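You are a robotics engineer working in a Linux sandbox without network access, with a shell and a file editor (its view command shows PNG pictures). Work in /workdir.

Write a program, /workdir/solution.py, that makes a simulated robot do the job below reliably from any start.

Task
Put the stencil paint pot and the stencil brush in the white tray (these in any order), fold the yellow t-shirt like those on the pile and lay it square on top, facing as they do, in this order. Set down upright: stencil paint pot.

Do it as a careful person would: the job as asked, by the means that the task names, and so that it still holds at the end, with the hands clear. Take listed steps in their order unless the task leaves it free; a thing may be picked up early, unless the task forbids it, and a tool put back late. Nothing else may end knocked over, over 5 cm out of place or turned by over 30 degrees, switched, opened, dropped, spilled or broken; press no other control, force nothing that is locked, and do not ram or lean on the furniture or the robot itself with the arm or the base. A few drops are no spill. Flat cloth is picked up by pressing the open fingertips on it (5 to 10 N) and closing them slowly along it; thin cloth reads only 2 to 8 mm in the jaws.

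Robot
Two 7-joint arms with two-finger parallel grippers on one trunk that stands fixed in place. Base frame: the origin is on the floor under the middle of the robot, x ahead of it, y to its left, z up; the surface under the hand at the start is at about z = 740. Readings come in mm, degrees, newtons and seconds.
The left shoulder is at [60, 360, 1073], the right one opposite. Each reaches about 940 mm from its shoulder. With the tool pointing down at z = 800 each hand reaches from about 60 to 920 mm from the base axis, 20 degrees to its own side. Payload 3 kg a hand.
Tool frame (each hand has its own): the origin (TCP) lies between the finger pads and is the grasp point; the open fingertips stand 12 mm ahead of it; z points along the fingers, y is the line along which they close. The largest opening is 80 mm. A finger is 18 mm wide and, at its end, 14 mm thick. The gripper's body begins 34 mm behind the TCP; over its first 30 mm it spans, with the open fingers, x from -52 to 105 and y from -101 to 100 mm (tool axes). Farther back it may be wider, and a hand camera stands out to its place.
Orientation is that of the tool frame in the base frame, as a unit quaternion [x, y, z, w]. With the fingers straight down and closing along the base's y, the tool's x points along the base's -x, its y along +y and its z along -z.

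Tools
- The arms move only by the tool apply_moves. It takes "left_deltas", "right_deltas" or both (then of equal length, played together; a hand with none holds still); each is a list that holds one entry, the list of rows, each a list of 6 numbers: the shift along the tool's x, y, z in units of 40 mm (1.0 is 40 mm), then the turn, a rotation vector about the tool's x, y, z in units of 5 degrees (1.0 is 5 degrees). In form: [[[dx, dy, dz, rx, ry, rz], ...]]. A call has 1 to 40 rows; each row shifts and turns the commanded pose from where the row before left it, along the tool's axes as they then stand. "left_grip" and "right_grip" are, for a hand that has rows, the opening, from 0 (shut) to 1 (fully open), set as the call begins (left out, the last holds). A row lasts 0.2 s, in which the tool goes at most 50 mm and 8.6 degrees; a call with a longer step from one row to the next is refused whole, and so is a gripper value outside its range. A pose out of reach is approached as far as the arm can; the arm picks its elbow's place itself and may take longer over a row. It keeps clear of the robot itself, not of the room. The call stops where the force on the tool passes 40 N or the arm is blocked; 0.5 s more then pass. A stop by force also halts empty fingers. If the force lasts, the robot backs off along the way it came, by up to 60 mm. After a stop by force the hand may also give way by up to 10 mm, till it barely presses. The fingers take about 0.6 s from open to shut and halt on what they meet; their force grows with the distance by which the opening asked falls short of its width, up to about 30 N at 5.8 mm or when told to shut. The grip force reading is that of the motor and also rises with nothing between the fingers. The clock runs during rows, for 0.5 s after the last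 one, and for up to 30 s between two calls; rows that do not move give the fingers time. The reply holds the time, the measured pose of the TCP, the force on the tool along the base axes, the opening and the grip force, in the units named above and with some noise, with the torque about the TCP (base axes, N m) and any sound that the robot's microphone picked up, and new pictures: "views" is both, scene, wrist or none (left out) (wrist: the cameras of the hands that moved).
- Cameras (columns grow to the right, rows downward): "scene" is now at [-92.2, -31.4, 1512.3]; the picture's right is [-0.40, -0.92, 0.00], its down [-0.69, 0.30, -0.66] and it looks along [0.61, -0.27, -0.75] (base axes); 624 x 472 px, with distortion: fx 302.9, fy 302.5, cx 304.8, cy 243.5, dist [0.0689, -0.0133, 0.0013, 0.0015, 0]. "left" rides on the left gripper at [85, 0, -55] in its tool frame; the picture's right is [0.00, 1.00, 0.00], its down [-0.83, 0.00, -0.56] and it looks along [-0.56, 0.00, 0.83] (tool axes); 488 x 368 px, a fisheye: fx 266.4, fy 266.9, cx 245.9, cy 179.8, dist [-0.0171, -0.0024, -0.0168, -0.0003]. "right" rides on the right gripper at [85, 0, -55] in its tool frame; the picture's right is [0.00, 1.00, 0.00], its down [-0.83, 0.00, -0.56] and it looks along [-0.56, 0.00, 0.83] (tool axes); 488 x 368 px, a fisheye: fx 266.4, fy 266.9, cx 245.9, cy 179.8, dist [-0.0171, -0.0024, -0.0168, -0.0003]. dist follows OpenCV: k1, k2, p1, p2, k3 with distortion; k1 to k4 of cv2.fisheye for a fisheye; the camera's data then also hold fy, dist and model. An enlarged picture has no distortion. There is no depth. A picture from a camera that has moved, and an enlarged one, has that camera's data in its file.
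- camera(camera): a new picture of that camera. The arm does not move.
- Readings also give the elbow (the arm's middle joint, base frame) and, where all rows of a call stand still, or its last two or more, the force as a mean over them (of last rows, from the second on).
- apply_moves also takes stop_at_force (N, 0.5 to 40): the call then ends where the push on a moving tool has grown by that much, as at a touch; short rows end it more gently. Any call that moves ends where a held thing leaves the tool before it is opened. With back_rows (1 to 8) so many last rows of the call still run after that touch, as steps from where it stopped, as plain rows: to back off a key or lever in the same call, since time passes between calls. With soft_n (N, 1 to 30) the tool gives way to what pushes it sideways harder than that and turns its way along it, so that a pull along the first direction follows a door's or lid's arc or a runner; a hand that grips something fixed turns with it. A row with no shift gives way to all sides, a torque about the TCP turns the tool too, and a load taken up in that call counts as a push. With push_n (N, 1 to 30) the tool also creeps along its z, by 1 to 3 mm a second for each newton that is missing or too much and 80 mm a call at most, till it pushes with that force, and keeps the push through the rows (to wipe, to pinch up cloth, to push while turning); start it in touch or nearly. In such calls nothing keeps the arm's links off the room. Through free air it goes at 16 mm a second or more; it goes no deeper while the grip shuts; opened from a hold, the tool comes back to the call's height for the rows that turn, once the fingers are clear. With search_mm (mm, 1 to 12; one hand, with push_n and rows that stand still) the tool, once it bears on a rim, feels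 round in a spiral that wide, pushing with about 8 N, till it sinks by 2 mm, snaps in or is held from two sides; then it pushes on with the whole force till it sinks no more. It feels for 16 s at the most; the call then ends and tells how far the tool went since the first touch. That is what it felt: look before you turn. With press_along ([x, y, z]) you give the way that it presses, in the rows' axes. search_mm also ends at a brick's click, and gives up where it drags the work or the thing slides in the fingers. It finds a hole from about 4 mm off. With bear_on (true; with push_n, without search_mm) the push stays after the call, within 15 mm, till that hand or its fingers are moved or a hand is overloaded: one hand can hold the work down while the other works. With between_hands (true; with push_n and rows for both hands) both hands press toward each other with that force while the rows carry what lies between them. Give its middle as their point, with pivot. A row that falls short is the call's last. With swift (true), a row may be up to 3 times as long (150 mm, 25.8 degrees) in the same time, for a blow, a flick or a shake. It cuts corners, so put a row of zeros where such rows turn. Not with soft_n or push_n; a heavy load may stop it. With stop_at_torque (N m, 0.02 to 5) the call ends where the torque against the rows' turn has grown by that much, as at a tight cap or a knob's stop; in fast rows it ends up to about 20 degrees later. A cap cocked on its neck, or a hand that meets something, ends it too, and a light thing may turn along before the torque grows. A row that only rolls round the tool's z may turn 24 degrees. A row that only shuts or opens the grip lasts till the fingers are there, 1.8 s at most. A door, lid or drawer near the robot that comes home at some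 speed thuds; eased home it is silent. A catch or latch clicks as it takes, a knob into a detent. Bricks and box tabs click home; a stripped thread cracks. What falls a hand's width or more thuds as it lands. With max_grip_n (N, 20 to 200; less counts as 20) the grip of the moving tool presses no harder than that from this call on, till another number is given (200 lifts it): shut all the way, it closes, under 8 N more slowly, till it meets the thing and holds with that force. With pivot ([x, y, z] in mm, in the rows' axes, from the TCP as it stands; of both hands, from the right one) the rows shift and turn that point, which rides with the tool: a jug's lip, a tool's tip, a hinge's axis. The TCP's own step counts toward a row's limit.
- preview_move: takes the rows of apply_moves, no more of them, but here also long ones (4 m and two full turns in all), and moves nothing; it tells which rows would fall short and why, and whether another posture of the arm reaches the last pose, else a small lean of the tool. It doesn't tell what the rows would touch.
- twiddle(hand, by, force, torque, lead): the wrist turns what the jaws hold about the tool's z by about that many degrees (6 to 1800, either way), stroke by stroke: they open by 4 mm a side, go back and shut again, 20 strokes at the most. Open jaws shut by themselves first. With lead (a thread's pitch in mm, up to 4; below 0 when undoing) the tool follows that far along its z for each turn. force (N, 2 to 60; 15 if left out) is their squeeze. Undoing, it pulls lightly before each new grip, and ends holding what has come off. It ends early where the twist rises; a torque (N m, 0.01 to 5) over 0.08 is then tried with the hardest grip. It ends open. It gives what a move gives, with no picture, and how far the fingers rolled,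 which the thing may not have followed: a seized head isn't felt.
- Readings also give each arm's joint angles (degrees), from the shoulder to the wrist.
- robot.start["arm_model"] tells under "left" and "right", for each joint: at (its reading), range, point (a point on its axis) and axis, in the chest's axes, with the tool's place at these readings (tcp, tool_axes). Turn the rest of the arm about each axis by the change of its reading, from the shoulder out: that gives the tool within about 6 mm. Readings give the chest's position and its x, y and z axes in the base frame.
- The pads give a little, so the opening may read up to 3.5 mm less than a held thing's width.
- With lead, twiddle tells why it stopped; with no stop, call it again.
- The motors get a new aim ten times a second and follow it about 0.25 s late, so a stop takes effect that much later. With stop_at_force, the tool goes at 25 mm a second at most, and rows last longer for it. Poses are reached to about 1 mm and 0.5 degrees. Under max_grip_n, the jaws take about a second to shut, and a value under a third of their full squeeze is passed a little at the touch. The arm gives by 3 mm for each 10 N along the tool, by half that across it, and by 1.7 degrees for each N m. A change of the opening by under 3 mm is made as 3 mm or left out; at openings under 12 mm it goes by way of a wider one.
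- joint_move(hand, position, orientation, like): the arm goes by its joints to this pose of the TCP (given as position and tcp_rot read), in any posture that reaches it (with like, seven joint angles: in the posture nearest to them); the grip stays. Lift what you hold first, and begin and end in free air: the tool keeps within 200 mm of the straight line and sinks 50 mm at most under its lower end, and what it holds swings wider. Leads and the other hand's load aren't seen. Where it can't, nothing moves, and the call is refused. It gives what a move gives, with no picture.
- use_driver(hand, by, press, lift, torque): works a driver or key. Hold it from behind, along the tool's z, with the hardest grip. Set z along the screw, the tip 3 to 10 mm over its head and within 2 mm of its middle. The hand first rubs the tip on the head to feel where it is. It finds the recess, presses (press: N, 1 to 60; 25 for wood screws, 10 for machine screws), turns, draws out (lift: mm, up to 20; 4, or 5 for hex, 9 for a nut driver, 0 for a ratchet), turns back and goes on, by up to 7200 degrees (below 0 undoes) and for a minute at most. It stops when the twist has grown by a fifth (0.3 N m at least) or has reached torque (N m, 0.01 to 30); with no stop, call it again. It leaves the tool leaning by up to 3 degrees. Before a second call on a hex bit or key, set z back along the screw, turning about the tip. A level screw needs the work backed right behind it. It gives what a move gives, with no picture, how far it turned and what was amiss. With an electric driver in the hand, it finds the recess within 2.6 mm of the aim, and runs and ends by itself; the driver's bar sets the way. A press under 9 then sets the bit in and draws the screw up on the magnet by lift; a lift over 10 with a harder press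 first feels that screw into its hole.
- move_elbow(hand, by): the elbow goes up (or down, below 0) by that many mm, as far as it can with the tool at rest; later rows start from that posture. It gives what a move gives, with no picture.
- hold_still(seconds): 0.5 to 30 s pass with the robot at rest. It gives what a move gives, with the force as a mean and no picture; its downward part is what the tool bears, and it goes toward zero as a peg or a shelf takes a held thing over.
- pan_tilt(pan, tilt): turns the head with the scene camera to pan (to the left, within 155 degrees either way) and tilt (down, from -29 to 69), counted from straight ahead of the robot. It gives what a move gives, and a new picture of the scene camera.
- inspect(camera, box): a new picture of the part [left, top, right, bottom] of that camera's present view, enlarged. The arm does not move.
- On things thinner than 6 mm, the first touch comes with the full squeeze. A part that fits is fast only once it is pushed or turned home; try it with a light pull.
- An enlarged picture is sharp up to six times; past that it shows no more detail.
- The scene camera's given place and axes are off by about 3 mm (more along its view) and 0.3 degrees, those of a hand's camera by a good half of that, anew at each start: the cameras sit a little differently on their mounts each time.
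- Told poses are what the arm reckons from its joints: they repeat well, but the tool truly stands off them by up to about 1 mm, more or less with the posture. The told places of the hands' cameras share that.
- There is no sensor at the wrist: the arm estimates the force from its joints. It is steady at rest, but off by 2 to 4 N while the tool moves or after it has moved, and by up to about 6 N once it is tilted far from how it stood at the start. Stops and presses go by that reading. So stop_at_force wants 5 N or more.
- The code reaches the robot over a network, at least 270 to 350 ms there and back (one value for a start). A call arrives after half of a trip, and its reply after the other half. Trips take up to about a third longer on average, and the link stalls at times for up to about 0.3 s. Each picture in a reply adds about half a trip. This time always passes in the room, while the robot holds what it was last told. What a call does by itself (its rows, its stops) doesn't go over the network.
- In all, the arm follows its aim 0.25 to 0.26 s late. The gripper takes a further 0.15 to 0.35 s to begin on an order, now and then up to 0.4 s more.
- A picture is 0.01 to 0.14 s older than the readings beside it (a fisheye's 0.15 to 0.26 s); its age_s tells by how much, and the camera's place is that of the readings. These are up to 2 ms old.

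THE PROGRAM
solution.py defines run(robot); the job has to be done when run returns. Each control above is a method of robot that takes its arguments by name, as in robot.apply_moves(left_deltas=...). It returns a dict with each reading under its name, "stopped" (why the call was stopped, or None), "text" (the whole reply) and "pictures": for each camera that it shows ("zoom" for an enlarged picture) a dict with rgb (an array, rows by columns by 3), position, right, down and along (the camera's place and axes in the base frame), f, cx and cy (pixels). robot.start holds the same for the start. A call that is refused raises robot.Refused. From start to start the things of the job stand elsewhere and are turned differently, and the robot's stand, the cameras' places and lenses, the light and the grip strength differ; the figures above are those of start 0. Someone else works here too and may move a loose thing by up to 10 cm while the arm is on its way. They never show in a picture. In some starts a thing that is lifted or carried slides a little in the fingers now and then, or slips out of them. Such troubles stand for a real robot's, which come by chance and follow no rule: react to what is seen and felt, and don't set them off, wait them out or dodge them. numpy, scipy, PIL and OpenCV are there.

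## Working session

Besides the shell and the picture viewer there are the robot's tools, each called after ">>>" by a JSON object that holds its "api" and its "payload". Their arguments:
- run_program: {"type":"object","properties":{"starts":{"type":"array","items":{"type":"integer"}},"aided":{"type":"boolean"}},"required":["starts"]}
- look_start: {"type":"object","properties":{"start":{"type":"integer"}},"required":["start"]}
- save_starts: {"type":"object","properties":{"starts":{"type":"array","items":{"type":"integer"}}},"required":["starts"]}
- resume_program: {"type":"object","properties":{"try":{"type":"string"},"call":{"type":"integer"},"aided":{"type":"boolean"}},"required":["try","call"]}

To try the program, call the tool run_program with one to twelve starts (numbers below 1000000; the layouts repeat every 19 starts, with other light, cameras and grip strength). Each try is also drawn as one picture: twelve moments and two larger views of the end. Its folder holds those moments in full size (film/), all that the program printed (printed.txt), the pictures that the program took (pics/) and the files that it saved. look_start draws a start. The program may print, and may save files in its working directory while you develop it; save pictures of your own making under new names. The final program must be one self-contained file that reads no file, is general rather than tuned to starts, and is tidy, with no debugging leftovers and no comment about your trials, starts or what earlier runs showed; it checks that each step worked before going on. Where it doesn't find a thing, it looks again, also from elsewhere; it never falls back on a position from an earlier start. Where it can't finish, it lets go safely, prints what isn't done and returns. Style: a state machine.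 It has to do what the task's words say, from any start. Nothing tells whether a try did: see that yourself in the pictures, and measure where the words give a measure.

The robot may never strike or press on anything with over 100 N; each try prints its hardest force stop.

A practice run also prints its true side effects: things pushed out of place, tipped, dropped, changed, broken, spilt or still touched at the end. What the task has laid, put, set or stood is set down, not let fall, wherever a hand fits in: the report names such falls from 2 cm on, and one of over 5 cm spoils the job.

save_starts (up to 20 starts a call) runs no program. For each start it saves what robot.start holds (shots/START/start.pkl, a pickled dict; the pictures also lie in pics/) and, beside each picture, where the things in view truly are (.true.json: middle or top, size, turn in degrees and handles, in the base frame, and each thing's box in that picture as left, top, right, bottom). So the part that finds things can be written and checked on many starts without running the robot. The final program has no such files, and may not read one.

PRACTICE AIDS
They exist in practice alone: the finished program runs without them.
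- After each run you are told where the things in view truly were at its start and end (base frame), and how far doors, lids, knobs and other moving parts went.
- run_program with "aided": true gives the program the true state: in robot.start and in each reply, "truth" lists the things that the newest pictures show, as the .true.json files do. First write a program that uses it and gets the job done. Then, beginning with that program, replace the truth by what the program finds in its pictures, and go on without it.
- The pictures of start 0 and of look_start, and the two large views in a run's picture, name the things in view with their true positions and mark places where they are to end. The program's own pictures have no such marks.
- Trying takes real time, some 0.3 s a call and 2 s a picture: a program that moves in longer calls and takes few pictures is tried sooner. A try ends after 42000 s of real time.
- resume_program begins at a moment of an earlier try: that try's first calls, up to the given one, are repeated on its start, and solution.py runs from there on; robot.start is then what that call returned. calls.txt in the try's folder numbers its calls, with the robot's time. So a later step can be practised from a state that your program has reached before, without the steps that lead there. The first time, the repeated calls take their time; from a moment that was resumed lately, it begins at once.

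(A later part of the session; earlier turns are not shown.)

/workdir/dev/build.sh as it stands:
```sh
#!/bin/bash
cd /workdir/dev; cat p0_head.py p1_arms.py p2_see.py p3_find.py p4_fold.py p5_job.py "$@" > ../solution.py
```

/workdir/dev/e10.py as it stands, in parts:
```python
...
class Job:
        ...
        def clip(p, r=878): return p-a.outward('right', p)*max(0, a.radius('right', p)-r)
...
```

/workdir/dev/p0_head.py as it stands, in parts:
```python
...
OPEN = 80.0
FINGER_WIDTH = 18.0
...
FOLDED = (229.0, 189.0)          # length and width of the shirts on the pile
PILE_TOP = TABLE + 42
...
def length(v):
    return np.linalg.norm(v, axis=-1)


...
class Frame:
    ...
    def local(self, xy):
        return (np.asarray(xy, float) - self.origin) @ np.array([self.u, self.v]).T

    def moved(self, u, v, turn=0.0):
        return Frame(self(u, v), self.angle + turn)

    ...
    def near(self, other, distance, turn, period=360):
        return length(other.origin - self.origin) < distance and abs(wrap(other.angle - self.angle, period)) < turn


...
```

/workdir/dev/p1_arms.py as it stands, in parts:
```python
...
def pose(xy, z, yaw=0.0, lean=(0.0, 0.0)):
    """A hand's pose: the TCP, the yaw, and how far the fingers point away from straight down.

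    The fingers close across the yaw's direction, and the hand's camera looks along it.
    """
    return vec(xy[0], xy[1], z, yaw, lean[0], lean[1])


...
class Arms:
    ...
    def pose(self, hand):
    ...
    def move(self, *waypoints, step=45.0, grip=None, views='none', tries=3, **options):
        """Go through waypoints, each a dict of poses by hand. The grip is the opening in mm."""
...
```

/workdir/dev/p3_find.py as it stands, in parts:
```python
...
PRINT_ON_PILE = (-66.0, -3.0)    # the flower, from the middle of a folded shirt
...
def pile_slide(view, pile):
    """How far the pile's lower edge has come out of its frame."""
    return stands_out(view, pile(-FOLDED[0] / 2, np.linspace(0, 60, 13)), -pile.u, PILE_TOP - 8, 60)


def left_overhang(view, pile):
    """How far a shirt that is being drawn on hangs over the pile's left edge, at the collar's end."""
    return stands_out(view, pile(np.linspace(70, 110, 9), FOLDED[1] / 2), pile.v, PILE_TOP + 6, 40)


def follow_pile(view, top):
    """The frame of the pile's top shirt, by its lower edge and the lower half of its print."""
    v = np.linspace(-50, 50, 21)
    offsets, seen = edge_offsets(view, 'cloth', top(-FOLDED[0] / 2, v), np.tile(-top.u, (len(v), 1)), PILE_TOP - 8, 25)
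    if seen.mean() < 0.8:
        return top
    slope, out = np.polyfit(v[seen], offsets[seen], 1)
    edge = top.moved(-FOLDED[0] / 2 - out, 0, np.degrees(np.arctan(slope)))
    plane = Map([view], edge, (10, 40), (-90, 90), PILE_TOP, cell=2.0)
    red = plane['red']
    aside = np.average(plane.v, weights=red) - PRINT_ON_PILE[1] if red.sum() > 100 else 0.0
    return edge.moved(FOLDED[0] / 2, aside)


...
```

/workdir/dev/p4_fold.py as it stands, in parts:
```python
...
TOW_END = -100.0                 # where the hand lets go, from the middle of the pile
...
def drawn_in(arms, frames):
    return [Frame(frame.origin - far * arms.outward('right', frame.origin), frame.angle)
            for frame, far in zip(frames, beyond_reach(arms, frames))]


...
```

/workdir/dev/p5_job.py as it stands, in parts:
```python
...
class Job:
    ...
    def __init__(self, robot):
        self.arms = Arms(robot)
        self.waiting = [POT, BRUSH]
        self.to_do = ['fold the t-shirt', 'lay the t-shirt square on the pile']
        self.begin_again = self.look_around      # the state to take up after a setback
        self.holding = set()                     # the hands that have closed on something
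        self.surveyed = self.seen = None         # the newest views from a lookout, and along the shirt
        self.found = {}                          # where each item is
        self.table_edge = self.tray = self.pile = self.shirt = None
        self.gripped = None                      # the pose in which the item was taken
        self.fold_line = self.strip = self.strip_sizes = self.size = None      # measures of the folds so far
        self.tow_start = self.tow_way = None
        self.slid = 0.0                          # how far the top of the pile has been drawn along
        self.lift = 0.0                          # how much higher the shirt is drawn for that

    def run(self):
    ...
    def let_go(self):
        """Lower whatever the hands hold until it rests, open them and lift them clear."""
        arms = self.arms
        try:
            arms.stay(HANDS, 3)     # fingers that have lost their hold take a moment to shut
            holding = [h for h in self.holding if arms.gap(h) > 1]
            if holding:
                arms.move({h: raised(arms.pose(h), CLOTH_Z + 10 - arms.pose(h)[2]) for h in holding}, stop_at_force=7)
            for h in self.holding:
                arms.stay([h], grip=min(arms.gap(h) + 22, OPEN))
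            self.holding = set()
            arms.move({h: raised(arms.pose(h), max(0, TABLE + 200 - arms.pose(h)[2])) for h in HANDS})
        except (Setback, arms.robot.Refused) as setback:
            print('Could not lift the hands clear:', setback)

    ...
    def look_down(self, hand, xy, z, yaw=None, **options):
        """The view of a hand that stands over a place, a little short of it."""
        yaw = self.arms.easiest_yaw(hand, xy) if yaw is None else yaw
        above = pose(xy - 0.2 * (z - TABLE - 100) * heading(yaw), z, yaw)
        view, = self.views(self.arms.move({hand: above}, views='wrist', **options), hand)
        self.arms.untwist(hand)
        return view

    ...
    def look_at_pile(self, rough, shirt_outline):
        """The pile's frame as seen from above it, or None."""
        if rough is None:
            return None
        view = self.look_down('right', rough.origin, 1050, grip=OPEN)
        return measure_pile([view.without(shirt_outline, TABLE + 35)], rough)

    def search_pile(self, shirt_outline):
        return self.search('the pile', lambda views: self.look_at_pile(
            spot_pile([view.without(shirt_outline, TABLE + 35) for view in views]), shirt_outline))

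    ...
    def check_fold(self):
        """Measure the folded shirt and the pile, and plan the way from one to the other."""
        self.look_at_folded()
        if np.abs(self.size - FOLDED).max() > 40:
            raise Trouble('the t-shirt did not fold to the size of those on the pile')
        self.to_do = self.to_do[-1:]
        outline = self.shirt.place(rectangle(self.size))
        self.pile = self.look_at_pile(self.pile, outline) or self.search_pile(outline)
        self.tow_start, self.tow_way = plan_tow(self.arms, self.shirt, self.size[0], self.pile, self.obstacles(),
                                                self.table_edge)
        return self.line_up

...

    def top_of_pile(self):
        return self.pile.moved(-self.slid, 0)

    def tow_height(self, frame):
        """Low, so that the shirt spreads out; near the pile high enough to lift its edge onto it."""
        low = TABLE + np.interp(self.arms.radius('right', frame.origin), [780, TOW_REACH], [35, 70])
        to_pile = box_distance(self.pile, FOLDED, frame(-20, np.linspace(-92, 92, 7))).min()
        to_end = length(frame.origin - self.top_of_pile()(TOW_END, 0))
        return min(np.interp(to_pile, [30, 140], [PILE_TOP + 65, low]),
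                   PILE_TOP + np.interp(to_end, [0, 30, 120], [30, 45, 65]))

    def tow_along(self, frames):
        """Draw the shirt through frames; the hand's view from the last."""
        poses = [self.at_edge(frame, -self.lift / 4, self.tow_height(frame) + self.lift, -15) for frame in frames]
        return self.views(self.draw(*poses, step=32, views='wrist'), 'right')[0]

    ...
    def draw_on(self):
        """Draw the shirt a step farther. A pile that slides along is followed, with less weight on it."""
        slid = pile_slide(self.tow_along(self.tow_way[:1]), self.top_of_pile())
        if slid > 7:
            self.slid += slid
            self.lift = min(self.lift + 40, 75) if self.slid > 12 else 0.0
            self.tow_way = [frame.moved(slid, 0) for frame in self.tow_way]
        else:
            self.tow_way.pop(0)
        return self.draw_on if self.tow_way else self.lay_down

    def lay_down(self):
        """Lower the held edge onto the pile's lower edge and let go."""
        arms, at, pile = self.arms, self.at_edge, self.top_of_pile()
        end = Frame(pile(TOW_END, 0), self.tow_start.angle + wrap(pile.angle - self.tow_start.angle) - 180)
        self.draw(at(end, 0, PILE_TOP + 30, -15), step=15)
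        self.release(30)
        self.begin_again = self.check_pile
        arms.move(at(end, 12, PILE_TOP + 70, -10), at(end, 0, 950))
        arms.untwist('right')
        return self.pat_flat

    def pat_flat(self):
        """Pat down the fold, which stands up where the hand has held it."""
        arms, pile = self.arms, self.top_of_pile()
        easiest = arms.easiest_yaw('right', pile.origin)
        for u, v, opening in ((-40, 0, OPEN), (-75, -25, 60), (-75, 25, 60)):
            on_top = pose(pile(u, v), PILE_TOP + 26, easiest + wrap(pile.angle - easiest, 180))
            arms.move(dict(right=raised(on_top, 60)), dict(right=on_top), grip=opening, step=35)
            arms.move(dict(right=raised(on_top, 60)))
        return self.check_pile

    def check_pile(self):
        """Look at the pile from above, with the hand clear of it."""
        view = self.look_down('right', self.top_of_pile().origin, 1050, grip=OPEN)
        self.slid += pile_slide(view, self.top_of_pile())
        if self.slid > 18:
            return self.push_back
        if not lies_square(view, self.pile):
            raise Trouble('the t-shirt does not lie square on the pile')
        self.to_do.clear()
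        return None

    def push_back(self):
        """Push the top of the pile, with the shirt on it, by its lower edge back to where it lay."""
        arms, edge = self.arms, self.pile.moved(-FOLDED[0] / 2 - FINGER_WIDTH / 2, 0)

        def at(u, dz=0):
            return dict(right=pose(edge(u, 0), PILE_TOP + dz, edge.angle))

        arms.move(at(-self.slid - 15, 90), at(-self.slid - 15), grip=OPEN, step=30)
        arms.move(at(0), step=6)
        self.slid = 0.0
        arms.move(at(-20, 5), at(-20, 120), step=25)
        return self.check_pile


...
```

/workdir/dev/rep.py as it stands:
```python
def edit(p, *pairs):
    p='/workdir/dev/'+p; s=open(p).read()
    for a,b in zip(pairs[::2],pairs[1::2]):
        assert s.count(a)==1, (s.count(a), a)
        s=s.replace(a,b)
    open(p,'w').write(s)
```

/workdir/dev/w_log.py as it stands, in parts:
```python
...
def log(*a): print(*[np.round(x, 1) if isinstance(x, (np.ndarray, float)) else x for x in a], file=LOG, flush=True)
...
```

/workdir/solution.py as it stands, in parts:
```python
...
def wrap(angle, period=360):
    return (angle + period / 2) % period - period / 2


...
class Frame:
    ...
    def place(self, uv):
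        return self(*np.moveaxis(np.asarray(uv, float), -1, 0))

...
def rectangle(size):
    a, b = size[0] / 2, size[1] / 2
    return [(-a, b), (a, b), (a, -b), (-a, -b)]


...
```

```bash
cd /workdir/dev; cat > /tmp/ed.py <<'E'
from rep import edit
edit('p3_find.py', "np.average(plane.v, weights=red) - PRINT_ON_PILE[1] if", "np.average(plane.v, weights=red) if")
edit('p5_job.py', '''        self.slid = 0.0                          # how far the top of the pile has been drawn along
        self.lift = 0.0                          # how much higher the shirt is drawn for that
''', '''        self.top = None                          # the pile's top shirt, which may be drawn along
        self.lift = 0.0                          # how much higher the shirt is drawn for that
        self.aside = 0.0                         # how far the hand steers from its way, to draw an overhang in
''',
'''        self.pile = self.look_at_pile(self.pile, outline) or self.search_pile(outline)
''', '''        self.pile = self.top = self.look_at_pile(self.pile, outline) or self.search_pile(outline)
''',
'''    def top_of_pile(self):
        return self.pile.moved(-self.slid, 0)
''', '''    def gone_along(self, frame):
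        """A frame that was planned on the pile, where its top shirt has taken it."""
        return self.top.moved(*self.pile.local(frame.origin), frame.angle - self.pile.angle)
''',
"length(frame.origin - self.top_of_pile()(TOW_END, 0))", "length(frame.origin - self.top(TOW_END, 0))",
'''        """Draw the shirt a step farther. A pile that slides along is followed, with less weight on it."""
        slid = pile_slide(self.tow_along(self.tow_way[:1]), self.top_of_pile())
        if slid > 7:
            self.slid += slid
            self.lift = min(self.lift + 40, 75) if self.slid > 12 else 0.0
            self.tow_way = [frame.moved(slid, 0) for frame in self.tow_way]
        else:
            self.tow_way.pop(0)
        return self.draw_on if self.tow_way else self.lay_down
''', '''        """Draw the shirt a step farther. A pile that slides along is followed, with less weight on it."""
        step = self.tow_way[0].moved(0, self.aside * min((len(self.tow_way) - 1) / 3, 1))
        view = self.tow_along(drawn_in(self.arms, [self.gone_along(step)]))
        slid = pile_slide(view, self.top)
        if slid > 7:
            self.top = self.top.moved(-slid, 0)
            self.lift = 0.0 if self.top.near(self.pile, 12, 5) else min(self.lift + 40, 75)
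        else:
            self.tow_way.pop(0)
        if self.lift:
            self.top = follow_pile(view, self.top)
        self.aside = np.clip(2.5 * (left_overhang(view, self.top) + 1), 0, 30)
        return self.draw_on if self.tow_way else self.lay_down
''',
"arms, at, pile = self.arms, self.at_edge, self.top_of_pile()", "arms, at, pile = self.arms, self.at_edge, self.top",
"arms, pile = self.arms, self.top_of_pile()", "arms, pile = self.arms, self.top",
'''        view = self.look_down('right', self.top_of_pile().origin, 1050, grip=OPEN)
        self.slid += pile_slide(view, self.top_of_pile())
        if self.slid > 18:
            return self.push_back
''', '''        view = self.look_down('right', self.top.origin, 1050, grip=OPEN)
        self.top = self.top.moved(-max(pile_slide(view, self.top), 0), 0)
        if not self.top.near(self.pile, 18, 6):
            return self.push_back
''',
'''        arms, edge = self.arms, self.pile.moved(-FOLDED[0] / 2 - FINGER_WIDTH / 2, 0)

        def at(u, dz=0):
            return dict(right=pose(edge(u, 0), PILE_TOP + dz, edge.angle))

        arms.move(at(-self.slid - 15, 90), at(-self.slid - 15), grip=OPEN, step=30)
        arms.move(at(0), step=6)
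        self.slid = 0.0
        arms.move(at(-20, 5), at(-20, 120), step=25)
''', '''        arms = self.arms

        def before(frame, gap, dz=0):
            return dict(right=pose(frame(-(FOLDED[0] + FINGER_WIDTH) / 2 - gap, 0), PILE_TOP + dz, frame.angle))

        arms.move(before(self.top, 15, 90), before(self.top, 15), grip=OPEN, step=30)
        arms.move(before(self.top, 0), before(self.pile, 0), step=6)
        self.top = self.pile
        arms.move(before(self.pile, 20, 5), before(self.pile, 20, 120), step=25)
''')
E
PYTHONPATH=. python3 /tmp/ed.py; grep -n "top_of_pile\|self.slid" p5_job.py; cat w_log.py; cat build.sh; cat mk.sh; cat t43.py
```

```text
344:            self.slide([pose(xy, CLOTH_Z, self.shirt.angle) for xy in (press, press + way)], opening=60)
496:        self.slide([pose(frame.place(press), CLOTH_Z + 10, frame.angle) for frame in frames], opening=OPEN)


# ---- development wrapper
import os, time, traceback
T0 = time.time(); LOG = open('log.txt', 'w'); START = int(os.getcwd().split('start')[-1]); TRUTH = {}
def log(*a): print(*[np.round(x, 1) if isinstance(x, (np.ndarray, float)) else x for x in a], file=LOG, flush=True)
def fr(F): return f'{F.origin.round(1)} {F.angle:.1f}'
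_call = Arms.call
def call(s, name, **k):
    rep = _call(s, name, **k); st = s.state; s.n = getattr(s, 'n', 0)+1
    for t in rep.get('truth', None) or []: TRUTH[t['name']+(str(int(t['centre'][2] > 760)) if 'folded' in t['name'] else '')] = t
    hs = [h for h in HANDS if h+'_deltas' in k or k.get('hand') == h]
    log('  ', s.n, name[:5], 't', st['t'], 'w%.0f' % (time.time()-T0), *[f"| {h[0]} {' '.join('%.0f' % x for x in s.pose(h))} F{st[h+'_contact_force'][2]} gap {st[h+'_finger_gap']} q {np.round(st[h+'_joint angles'])[[0, 1, 2, 4, 5]].astype(int)} el {np.round(st[h+'_elbow'][1:]).astype(int)}" for h in hs], 'STOP '+rep['stopped'][:70] if rep.get('stopped') else '', *rep.get('pictures', {}))
    for l in rep['text'].split('\n'):
        if any(w in l for w in ('reach', 'short', 'sound', 'heard')): log('   NOTE', l)
    return rep
Arms.call = call
_fit = Fit.__init__
def fit_init(s, *a, **k): _fit(s, *a, **k); log('   fit', fr(s.frame), s.sizes, 'agree %.2f' % s.agreement)
Fit.__init__ = fit_init
_find = find_item
def find_item(view, item, *a):
    f = _find(view, item, *a); t = TRUTH.get(item.name)
    log('   item', item.name, f and (f.upright, fr(f.frame)), 'truth', t and (t['centre'], t['tilt']), 'ERR %.1f' % length(f.frame.origin-t['centre'][:2]) if f and t else '')
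    return f
def wrap_state(name):
    inner = getattr(Job, name)
    def state(s):
        log('STATE', name)
        try: nxt = inner(s)
        except (Setback, Trouble) as e: log('RAISED', repr(e)); log('TRUTH', TRUTH.get('yellow t-shirt')); raise
        if name == 'check_first_side': log('FIT A', fr(s.shirt))
        if name == 'check_second_side': log('FIT B', fr(s.strip))
        if name == 'check_fold': log('FIT package', fr(s.shirt)); log('pile', fr(s.pile)); log('tow start', fr(s.tow_start))
        if name == 'check_tray': log('tray', fr(s.tray), TRUTH.get('white tray', {}).get('centre'))
        if name in ('check_second_side', 'check_fold', 'line_up', 'check_pile'): log('TRUTH', TRUTH.get('yellow t-shirt'))
        return HOOK(s, name, nxt)
    state.__name__ = name; setattr(Job, name, state)
for _n in 'look_around look_for_item pick_up roll_clear stand_up put_in_tray check_tray prepare_fold draw_nearer fold_first_side check_first_side fold_second_side check_second_side fold_hem check_fold line_up turn_over tow draw_on lay_down pat_flat check_pile push_back'.split(): wrap_state(_n)
def HOOK(s, name, nxt): return nxt
def run(robot):
    try: Job(robot).run()
    except Exception as e: log(traceback.format_exc()); print('ERROR', repr(e)[:100])
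#!/bin/bash
cd /workdir/dev; cat p0_head.py p1_arms.py p2_see.py p3_find.py p4_fold.py p5_job.py "$@" > ../solution.py
#!/bin/bash
# mock on the given starts, two at a time
cd /workdir; printf '%s\n' "$@" | xargs -P2 -I{} sh -c 'OMP_NUM_THREADS=1 OPENBLAS_NUM_THREADS=1 python3 dev/mock.py {} > /tmp/mock_{}.txt 2>&1'
for k in "$@"; do cut -c1-170 /tmp/mock_$k.txt | awk '/^MOCK/{n++; if(n<3)print; next}{print $0 (n?" mock lines " n:""); n=0}'; done
# true corners of the laid shirt in the true pile frame (from the logs)
from st import *
import ast,sys
for d in sorted(glob.glob(f'/workdir/runs/{sys.argv[1]}_*')):
    T=[ast.literal_eval(l[6:]) for l in open(d+'/log.txt') if l.startswith('TRUTH {')]; F=fits(d)['pile']; t=T[-1]
    c=F.local(np.array(t['corners'])[:,:2]); c=c[np.argsort(np.arctan2(c[:,1],c[:,0]))]
    print(d[-3:],c.round().astype(int).tolist(),'neck',F.local(t['neck'][:2]).round(),'top',t['top_z'])
```

```bash
cd /workdir/dev; cat > /tmp/ed.py <<'E'
from rep import edit
edit('p5_job.py', "self.top.moved(-max(pile_slide(view, self.top), 0), 0)", "self.top.moved(-pile_slide(view, self.top), 0)")
E
PYTHONPATH=. python3 /tmp/ed.py; cat > x9.py <<'E'
def piles(s, tag):
    t = TRUTH['yellow t-shirt']; P = s.pile
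    log('PILES', tag, *[f"{P.local(x['centre'][:2]).round(1)} {wrap(x['yaw']+90-P.angle, 180):.0f}" for n, x in sorted(TRUTH.items()) if 'folded' in n],
        'top', P.local(s.top.origin), wrap(s.top.angle-P.angle), 'aside', float(s.aside), 'lift', s.lift, 'hand', P.local(s.arms.pose('right')[:2]), 'centre', P.local(t['centre'][:2]), 'neck', P.local(t['neck'][:2]), 'topz', t['top_z'])
_collar = find_collar
def find_collar(*a): x = _collar(*a); log('COLLAR', *x); return x
_trailing = find_trailing
def find_trailing(view, hand): x = _trailing(view, hand); log('TRAIL', x); return x
def HOOK(s, name, nxt):
    if name == 'check_fold':
        piles(s, 'start')
        if START < 300:
            a, p = s.arms, s.pile
            q = p.moved(-30-START % 3*5, (8, -8, 0)[START % 3], 11 if START % 4 else -9)
            at = lambda f, u, dz=0: dict(right=pose(f(FOLDED[0]/2+9+u, 0), PILE_TOP+dz, f.angle))
            a.move(at(p, 25, 100), at(p, 25), grip=OPEN); a.move(at(p, 0), at(q, 0), step=8); a.move(at(q, 15, 5), at(q, 15, 130))
            s.look_at_pile(q, s.shirt.place(rectangle(s.size))); piles(s, 'induced')
    if name in ('tow', 'draw_on', 'check_pile'): piles(s, name)
    return nxt
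E
./build.sh; cd ..; dev/mk.sh 368 369 364; cd dev; ./build.sh w_log.py x9.py; python3 -m py_compile ../solution.py; sed -n 1,200p mock.py | grep -n "truth\|log.txt" | head
```

```text
Stopping: the t-shirt does not lie square on the pile
Not done: lay the t-shirt square on the pile
start 368 calls 101 t 207 elbow y (410, 62, 1396) z (1103, 9, 'left')
Stopping: the t-shirt does not lie square on the pile
Not done: lay the t-shirt square on the pile
start 369 calls 107 t 218 elbow y (376, 66, 1399) z (1099, 85, 'right')
Stopping: the t-shirt does not lie square on the pile
Not done: lay the t-shirt square on the pile
start 364 calls 104 t 218 elbow y (371, 65, 1399) z (1077, 82, 'right')
13:        s.start['truth'] = list(s.T.values()); s.st = {k: v for k, v in s.start.items() if k != 'pictures'}
43:        return dict(s.st, stopped=None, text='', pictures={c: s.pic(c) for c in cams}, truth=list(s.T.values()))
```

>>> {"api": "run_program", "payload": {"starts": [365,359,320,361,335,346,178,179,180,181,182,184], "aided": true}}

```text
start 365: the program ran to its end; ended at 258 s after 102 calls; force stops 0; side effects: none; picture: runs/038_start365/film.png
truly, at the start (base frame, mm): stencil paint pot middle [642.0, 60.0, 766.0], turned -145.0 degrees; white tray inside top [805.0, 196.0, 744.0], turned -98.0 degrees; stencil brush middle [578.0, 274.0, 782.0], turned -46.0 degrees; yellow t-shirt middle [657.0, -246.0, 742.0], its own corners (two of the hem, then the upper outer ends) [[425.0, -80.0, 742.0], [426.0, -413.0, 742.0], [772.0, -498.0, 743.0], [771.0, 7.0, 743.0]], the middle of its top edge [860.0, -245.0, 742.0], 100% lying open; white tray middle [805.0, 196.0, 760.0], turned -98.0 degrees
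truly, at the end (base frame, mm): stencil paint pot middle [804.0, 162.0, 770.0], turned -145.0 degrees; white tray inside top [805.0, 196.0, 744.0], turned -98.0 degrees; stencil brush middle [837.0, 232.0, 786.0], turned -48.0 degrees; yellow t-shirt middle [676.0, -743.0, 792.0], its own corners (two of the hem, then the upper outer ends) [[746.0, -662.0, 787.0], [785.0, -747.0, 792.0], [673.0, -687.0, 790.0], [734.0, -794.0, 799.0]], the middle of its top edge [789.0, -704.0, 784.0], 29% lying open; folded yellow t-shirt middle [690.0, -726.0, 771.0], turned -63.0 degrees; folded yellow t-shirt middle [697.0, -721.0, 750.0], turned -66.0 degrees; white tray middle [805.0, 196.0, 760.0], turned -98.0 degrees
Done.

start 359: the program ran to its end; ended at 331 s after 138 calls; force stops 0; side effects: none; picture: runs/038_start359/film.png
truly, at the start (base frame, mm): stencil paint pot middle [592.0, 118.0, 766.0], turned -104.0 degrees; white tray inside top [744.0, 296.0, 744.0], turned 160.0 degrees; stencil brush middle [514.0, 212.0, 782.0], turned -119.0 degrees; yellow t-shirt middle [681.0, -260.0, 742.0], its own corners (two of the hem, then the upper outer ends) [[433.0, -120.0, 742.0], [469.0, -451.0, 742.0], [823.0, -498.0, 743.0], [767.0, 3.0, 743.0]], the middle of its top edge [883.0, -238.0, 742.0], 100% lying open; white tray middle [744.0, 296.0, 760.0], turned 160.0 degrees
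truly, at the end (base frame, mm): stencil paint pot middle [776.0, 286.0, 770.0], turned -175.0 degrees; white tray inside top [744.0, 296.0, 744.0], turned 160.0 degrees; stencil brush middle [716.0, 340.0, 786.0], turned -122.0 degrees; yellow t-shirt middle [657.0, -667.0, 793.0], its own corners (two of the hem, then the upper outer ends) [[732.0, -591.0, 786.0], [766.0, -695.0, 789.0], [657.0, -603.0, 791.0], [716.0, -714.0, 803.0]], the middle of its top edge [771.0, -629.0, 783.0], 28% lying open; folded yellow t-shirt middle [682.0, -662.0, 771.0], turned -70.0 degrees; folded yellow t-shirt middle [681.0, -655.0, 750.0], turned -71.0 degrees; white tray middle [744.0, 296.0, 760.0], turned 160.0 degrees
Done.

start 320: the program ran to its end; ended at 264 s after 104 calls; force stops 0; side effects: none; picture: runs/038_start320/film.png
truly, at the start (base frame, mm): stencil paint pot middle [534.0, -41.0, 766.0], turned -77.0 degrees; white tray inside top [646.0, 127.0, 744.0], turned -155.0 degrees; stencil brush middle [706.0, -57.0, 782.0], turned -21.0 degrees; yellow t-shirt middle [753.0, -383.0, 742.0], its own corners (two of the hem, then the upper outer ends) [[507.0, -239.0, 742.0], [538.0, -567.0, 741.0], [891.0, -624.0, 743.0], [844.0, -122.0, 743.0]], the middle of its top edge [955.0, -365.0, 742.0], 100% lying open; white tray middle [646.0, 127.0, 760.0], turned -155.0 degrees
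truly, at the end (base frame, mm): stencil paint pot middle [616.0, 112.0, 770.0], turned -171.0 degrees; white tray inside top [646.0, 127.0, 744.0], turned -155.0 degrees; stencil brush middle [669.0, 172.0, 786.0], turned -24.0 degrees; yellow t-shirt middle [619.0, -657.0, 795.0], its own corners (two of the hem, then the upper outer ends) [[728.0, -637.0, 791.0], [688.0, -719.0, 789.0], [645.0, -629.0, 802.0], [643.0, -726.0, 805.0]], the middle of its top edge [728.0, -681.0, 770.0], 27% lying open; folded yellow t-shirt middle [611.0, -659.0, 771.0], turned -105.0 degrees; folded yellow t-shirt middle [627.0, -661.0, 750.0], turned -107.0 degrees; white tray middle [646.0, 127.0, 760.0], turned -155.0 degrees
Done.

start 361: the program ran to its end; ended at 250 s after 97 calls; force stops 0; side effects: none; picture: runs/038_start361/film.png
truly, at the start (base frame, mm): stencil paint pot middle [577.0, 28.0, 766.0], turned 112.0 degrees; white tray inside top [755.0, 34.0, 744.0], turned -117.0 degrees; stencil brush middle [429.0, -153.0, 782.0], turned -145.0 degrees; yellow t-shirt middle [660.0, -396.0, 742.0], its own corners (two of the hem, then the upper outer ends) [[423.0, -236.0, 742.0], [433.0, -569.0, 742.0], [781.0, -645.0, 743.0], [767.0, -140.0, 743.0]], the middle of its top edge [862.0, -390.0, 742.0], 100% lying open; white tray middle [755.0, 34.0, 760.0], turned -117.0 degrees
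truly, at the end (base frame, mm): stencil paint pot middle [744.0, 4.0, 770.0], turned 104.0 degrees; white tray inside top [755.0, 34.0, 744.0], turned -117.0 degrees; stencil brush middle [748.0, 83.0, 786.0], turned -146.0 degrees; yellow t-shirt middle [562.0, -800.0, 794.0], its own corners (two of the hem, then the upper outer ends) [[664.0, -806.0, 783.0], [636.0, -875.0, 790.0], [589.0, -794.0, 790.0], [578.0, -874.0, 798.0]], the middle of its top edge [675.0, -837.0, 783.0], 29% lying open; folded yellow t-shirt middle [572.0, -803.0, 771.0], turned -112.0 degrees; folded yellow t-shirt middle [581.0, -799.0, 750.0], turned -115.0 degrees
Done.

start 335: the program ran to its end; ended at 252 s after 100 calls; force stops 0; side effects: none; picture: runs/038_start335/film.png
truly, at the start (base frame, mm): stencil paint pot middle [455.0, 145.0, 766.0], turned 61.0 degrees; white tray inside top [719.0, 193.0, 744.0], turned -69.0 degrees; stencil brush middle [702.0, 20.0, 782.0], turned -135.0 degrees; yellow t-shirt middle [748.0, -288.0, 742.0], its own corners (two of the hem, then the upper outer ends) [[503.0, -142.0, 742.0], [531.0, -474.0, 742.0], [884.0, -530.0, 743.0], [841.0, -27.0, 743.0]], the middle of its top edge [950.0, -272.0, 742.0], 100% lying open; white tray middle [719.0, 193.0, 760.0], turned -69.0 degrees
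truly, at the end (base frame, mm): stencil paint pot middle [730.0, 163.0, 770.0], turned 60.0 degrees; white tray inside top [719.0, 193.0, 744.0], turned -69.0 degrees; stencil brush middle [733.0, 242.0, 786.0], turned -136.0 degrees; yellow t-shirt middle [702.0, -661.0, 794.0], its own corners (two of the hem, then the upper outer ends) [[785.0, -602.0, 789.0], [800.0, -688.0, 787.0], [712.0, -604.0, 795.0], [756.0, -713.0, 798.0]], the middle of its top edge [815.0, -629.0, 781.0], 27% lying open; folded yellow t-shirt middle [704.0, -667.0, 771.0], turned -75.0 degrees; folded yellow t-shirt middle [718.0, -654.0, 750.0], turned -79.0 degrees; white tray middle [719.0, 193.0, 760.0], turned -69.0 degrees
Done.

start 346: the program ran to its end; ended at 263 s after 101 calls; force stops 0; side effects: none; picture: runs/038_start346/film.png
truly, at the start (base frame, mm): stencil paint pot middle [642.0, 60.0, 766.0], turned -145.0 degrees; white tray inside top [805.0, 196.0, 744.0], turned -98.0 degrees; stencil brush middle [578.0, 274.0, 782.0], turned -46.0 degrees; yellow t-shirt middle [657.0, -246.0, 742.0], its own corners (two of the hem, then the upper outer ends) [[425.0, -80.0, 742.0], [426.0, -413.0, 742.0], [772.0, -498.0, 743.0], [771.0, 7.0, 743.0]], the middle of its top edge [860.0, -245.0, 742.0], 100% lying open
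truly, at the end (base frame, mm): stencil paint pot middle [804.0, 163.0, 770.0], turned -145.0 degrees; white tray inside top [805.0, 196.0, 744.0], turned -98.0 degrees; stencil brush middle [839.0, 233.0, 786.0], turned -48.0 degrees; yellow t-shirt middle [688.0, -728.0, 794.0], its own corners (two of the hem, then the upper outer ends) [[753.0, -665.0, 790.0], [781.0, -725.0, 789.0], [693.0, -678.0, 799.0], [756.0, -757.0, 797.0]], the middle of its top edge [784.0, -666.0, 776.0], 28% lying open; folded yellow t-shirt middle [683.0, -728.0, 771.0], turned -62.0 degrees; folded yellow t-shirt middle [696.0, -721.0, 750.0], turned -66.0 degrees; white tray middle [805.0, 196.0, 760.0], turned -98.0 degrees
Done.

start 178: the program ran to its end; ended at 266 s after 106 calls; force stops 0; side effects: none; picture: runs/038_start178/film.png
truly, at the start (base frame, mm): stencil paint pot middle [657.0, 348.0, 766.0], turned 115.0 degrees; white tray inside top [799.0, 147.0, 744.0], turned 121.0 degrees; stencil brush middle [608.0, 134.0, 782.0], turned 122.0 degrees; yellow t-shirt middle [626.0, -244.0, 742.0], its own corners (two of the hem, then the upper outer ends) [[379.0, -103.0, 742.0], [413.0, -434.0, 742.0], [766.0, -484.0, 743.0], [714.0, 18.0, 743.0]], the middle of its top edge [828.0, -224.0, 742.0], 100% lying open; white tray middle [799.0, 147.0, 760.0], turned 121.0 degrees
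truly, at the end (base frame, mm): stencil paint pot middle [819.0, 111.0, 770.0], turned 115.0 degrees; white tray inside top [799.0, 147.0, 744.0], turned 121.0 degrees; stencil brush middle [807.0, 198.0, 786.0], turned 128.0 degrees; yellow t-shirt middle [512.0, -656.0, 793.0], its own corners (two of the hem, then the upper outer ends) [[601.0, -596.0, 790.0], [615.0, -687.0, 793.0], [527.0, -611.0, 791.0], [552.0, -723.0, 800.0]], the middle of its top edge [630.0, -648.0, 783.0], 28% lying open; folded yellow t-shirt middle [525.0, -656.0, 771.0], turned -82.0 degrees; folded yellow t-shirt middle [534.0, -639.0, 750.0], turned -85.0 degrees; white tray middle [799.0, 147.0, 760.0], turned 121.0 degrees
Done.

start 179: the program ran to its end; ended at 284 s after 110 calls; force stops 0; side effects: none; picture: runs/038_start179/film.png
truly, at the start (base frame, mm): stencil paint pot middle [432.0, -70.0, 766.0], turned -68.0 degrees; white tray inside top [739.0, 61.0, 744.0], turned -83.0 degrees; stencil brush middle [530.0, 246.0, 782.0], turned 38.0 degrees; yellow t-shirt middle [743.0, -323.0, 742.0], its own corners (two of the hem, then the upper outer ends) [[504.0, -168.0, 742.0], [520.0, -501.0, 742.0], [870.0, -570.0, 743.0], [846.0, -66.0, 743.0]], the middle of its top edge [946.0, -314.0, 742.0], 100% lying open; white tray middle [739.0, 61.0, 760.0], turned -83.0 degrees; folded yellow t-shirt middle [616.0, -688.0, 771.0], turned -95.0 degrees; folded yellow t-shirt middle [626.0, -690.0, 750.0], turned -98.0 degrees
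truly, at the end (base frame, mm): stencil paint pot middle [748.0, 29.0, 770.0], turned -73.0 degrees; white tray inside top [739.0, 61.0, 744.0], turned -83.0 degrees; stencil brush middle [759.0, 104.0, 786.0], turned 43.0 degrees; yellow t-shirt middle [592.0, -687.0, 793.0], its own corners (two of the hem, then the upper outer ends) [[696.0, -665.0, 787.0], [685.0, -743.0, 786.0], [617.0, -644.0, 790.0], [619.0, -758.0, 798.0]], the middle of its top edge [708.0, -710.0, 783.0], 28% lying open; folded yellow t-shirt middle [614.0, -691.0, 771.0], turned -96.0 degrees; folded yellow t-shirt middle [617.0, -690.0, 750.0], turned -97.0 degrees
Done.

start 180: the program ran to its end; ended at 271 s after 110 calls; force stops 0; side effects: none; picture: runs/038_start180/film.png
truly, at the start (base frame, mm): stencil paint pot middle [482.0, 235.0, 766.0], turned -61.0 degrees; white tray inside top [712.0, 219.0, 744.0], turned -81.0 degrees; stencil brush middle [418.0, 282.0, 782.0], turned -26.0 degrees; yellow t-shirt middle [649.0, -182.0, 742.0], its own corners (two of the hem, then the upper outer ends) [[415.0, -19.0, 742.0], [420.0, -352.0, 742.0], [767.0, -433.0, 743.0], [759.0, 72.0, 743.0]], the middle of its top edge [852.0, -179.0, 742.0], 100% lying open; white tray middle [712.0, 219.0, 760.0], turned -81.0 degrees
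truly, at the end (base frame, mm): stencil paint pot middle [715.0, 186.0, 770.0], turned -57.0 degrees; white tray inside top [712.0, 219.0, 744.0], turned -81.0 degrees; stencil brush middle [729.0, 264.0, 786.0], turned -26.0 degrees; yellow t-shirt middle [671.0, -680.0, 792.0], its own corners (two of the hem, then the upper outer ends) [[727.0, -599.0, 786.0], [772.0, -667.0, 790.0], [680.0, -635.0, 790.0], [739.0, -706.0, 796.0]], the middle of its top edge [769.0, -612.0, 783.0], 29% lying open; folded yellow t-shirt middle [691.0, -668.0, 771.0], turned -56.0 degrees; folded yellow t-shirt middle [700.0, -663.0, 750.0], turned -58.0 degrees; white tray middle [712.0, 219.0, 760.0], turned -81.0 degrees
Done.

start 181: the program ran to its end; ended at 259 s after 103 calls; force stops 0; side effects: none; picture: runs/038_start181/film.png
truly, at the start (base frame, mm): stencil paint pot middle [502.0, 141.0, 766.0], turned -115.0 degrees; white tray inside top [725.0, 143.0, 744.0], turned -78.0 degrees; stencil brush middle [563.0, 131.0, 782.0], turned 163.0 degrees; yellow t-shirt middle [666.0, -267.0, 742.0], its own corners (two of the hem, then the upper outer ends) [[406.0, -150.0, 742.0], [473.0, -476.0, 742.0], [829.0, -491.0, 743.0], [726.0, 3.0, 743.0]], the middle of its top edge [865.0, -226.0, 742.0], 100% lying open; white tray middle [725.0, 143.0, 760.0], turned -78.0 degrees
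truly, at the end (base frame, mm): stencil paint pot middle [709.0, 101.0, 770.0], turned -122.0 degrees; white tray inside top [725.0, 143.0, 744.0], turned -78.0 degrees; stencil brush middle [743.0, 186.0, 786.0], turned 167.0 degrees; yellow t-shirt middle [558.0, -657.0, 793.0], its own corners (two of the hem, then the upper outer ends) [[626.0, -580.0, 784.0], [656.0, -658.0, 788.0], [563.0, -604.0, 793.0], [627.0, -691.0, 809.0]], the middle of its top edge [667.0, -599.0, 778.0], 29% lying open; folded yellow t-shirt middle [557.0, -653.0, 771.0], turned -57.0 degrees; folded yellow t-shirt middle [560.0, -642.0, 750.0], turned -61.0 degrees; white tray middle [725.0, 143.0, 760.0], turned -78.0 degrees
Done.

start 182: the program ran to its end; ended at 274 s after 114 calls; force stops 0; side effects: none; picture: runs/038_start182/film.png
truly, at the start (base frame, mm): stencil paint pot middle [639.0, 10.0, 766.0], turned 168.0 degrees; white tray inside top [767.0, 199.0, 744.0], turned -112.0 degrees; stencil brush middle [508.0, 241.0, 782.0], turned 101.0 degrees; yellow t-shirt middle [696.0, -222.0, 742.0], its own corners (two of the hem, then the upper outer ends) [[440.0, -97.0, 742.0], [496.0, -425.0, 742.0], [852.0, -451.0, 743.0], [767.0, 46.0, 743.0]], the middle of its top edge [896.0, -187.0, 742.0], 100% lying open; white tray middle [767.0, 199.0, 760.0], turned -112.0 degrees
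truly, at the end (base frame, mm): stencil paint pot middle [760.0, 181.0, 770.0], turned 173.0 degrees; white tray inside top [767.0, 199.0, 744.0], turned -112.0 degrees; stencil brush middle [756.0, 247.0, 786.0], turned 104.0 degrees; yellow t-shirt middle [616.0, -651.0, 793.0], its own corners (two of the hem, then the upper outer ends) [[710.0, -608.0, 788.0], [704.0, -685.0, 790.0], [637.0, -623.0, 792.0], [672.0, -703.0, 804.0]], the middle of its top edge [738.0, -634.0, 783.0], 29% lying open; folded yellow t-shirt middle [629.0, -641.0, 771.0], turned -74.0 degrees; folded yellow t-shirt middle [639.0, -623.0, 750.0], turned -78.0 degrees; white tray middle [767.0, 199.0, 760.0], turned -112.0 degrees
Stopping: the t-shirt does not lie square on the pile
Not done: lay the t-shirt square on the pile

start 184: the program ran to its end; ended at 304 s after 122 calls; force stops 0; side effects: none; picture: runs/038_start184/film.png
truly, at the start (base frame, mm): stencil paint pot middle [520.0, 82.0, 766.0], turned -129.0 degrees; white tray inside top [683.0, 113.0, 744.0], turned -79.0 degrees; stencil brush middle [620.0, 295.0, 782.0], turned -145.0 degrees; yellow t-shirt middle [681.0, -292.0, 742.0], its own corners (two of the hem, then the upper outer ends) [[444.0, -133.0, 742.0], [455.0, -466.0, 742.0], [804.0, -540.0, 743.0], [787.0, -36.0, 743.0]], the middle of its top edge [884.0, -285.0, 742.0], 100% lying open; white tray middle [683.0, 113.0, 760.0], turned -79.0 degrees
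truly, at the end (base frame, mm): stencil paint pot middle [690.0, 81.0, 770.0], turned -135.0 degrees; white tray inside top [683.0, 113.0, 744.0], turned -79.0 degrees; stencil brush middle [673.0, 139.0, 757.0], turned -112.0 degrees; yellow t-shirt middle [585.0, -702.0, 793.0], its own corners (two of the hem, then the upper outer ends) [[689.0, -707.0, 787.0], [656.0, -779.0, 790.0], [615.0, -680.0, 791.0], [598.0, -775.0, 800.0]], the middle of its top edge [694.0, -747.0, 783.0], 28% lying open; folded yellow t-shirt middle [604.0, -719.0, 771.0], turned -113.0 degrees; folded yellow t-shirt middle [601.0, -708.0, 750.0], turned -115.0 degrees; white tray middle [683.0, 113.0, 760.0], turned -79.0 degrees
Setback: the stencil brush slipped from the fingers
Done.
```

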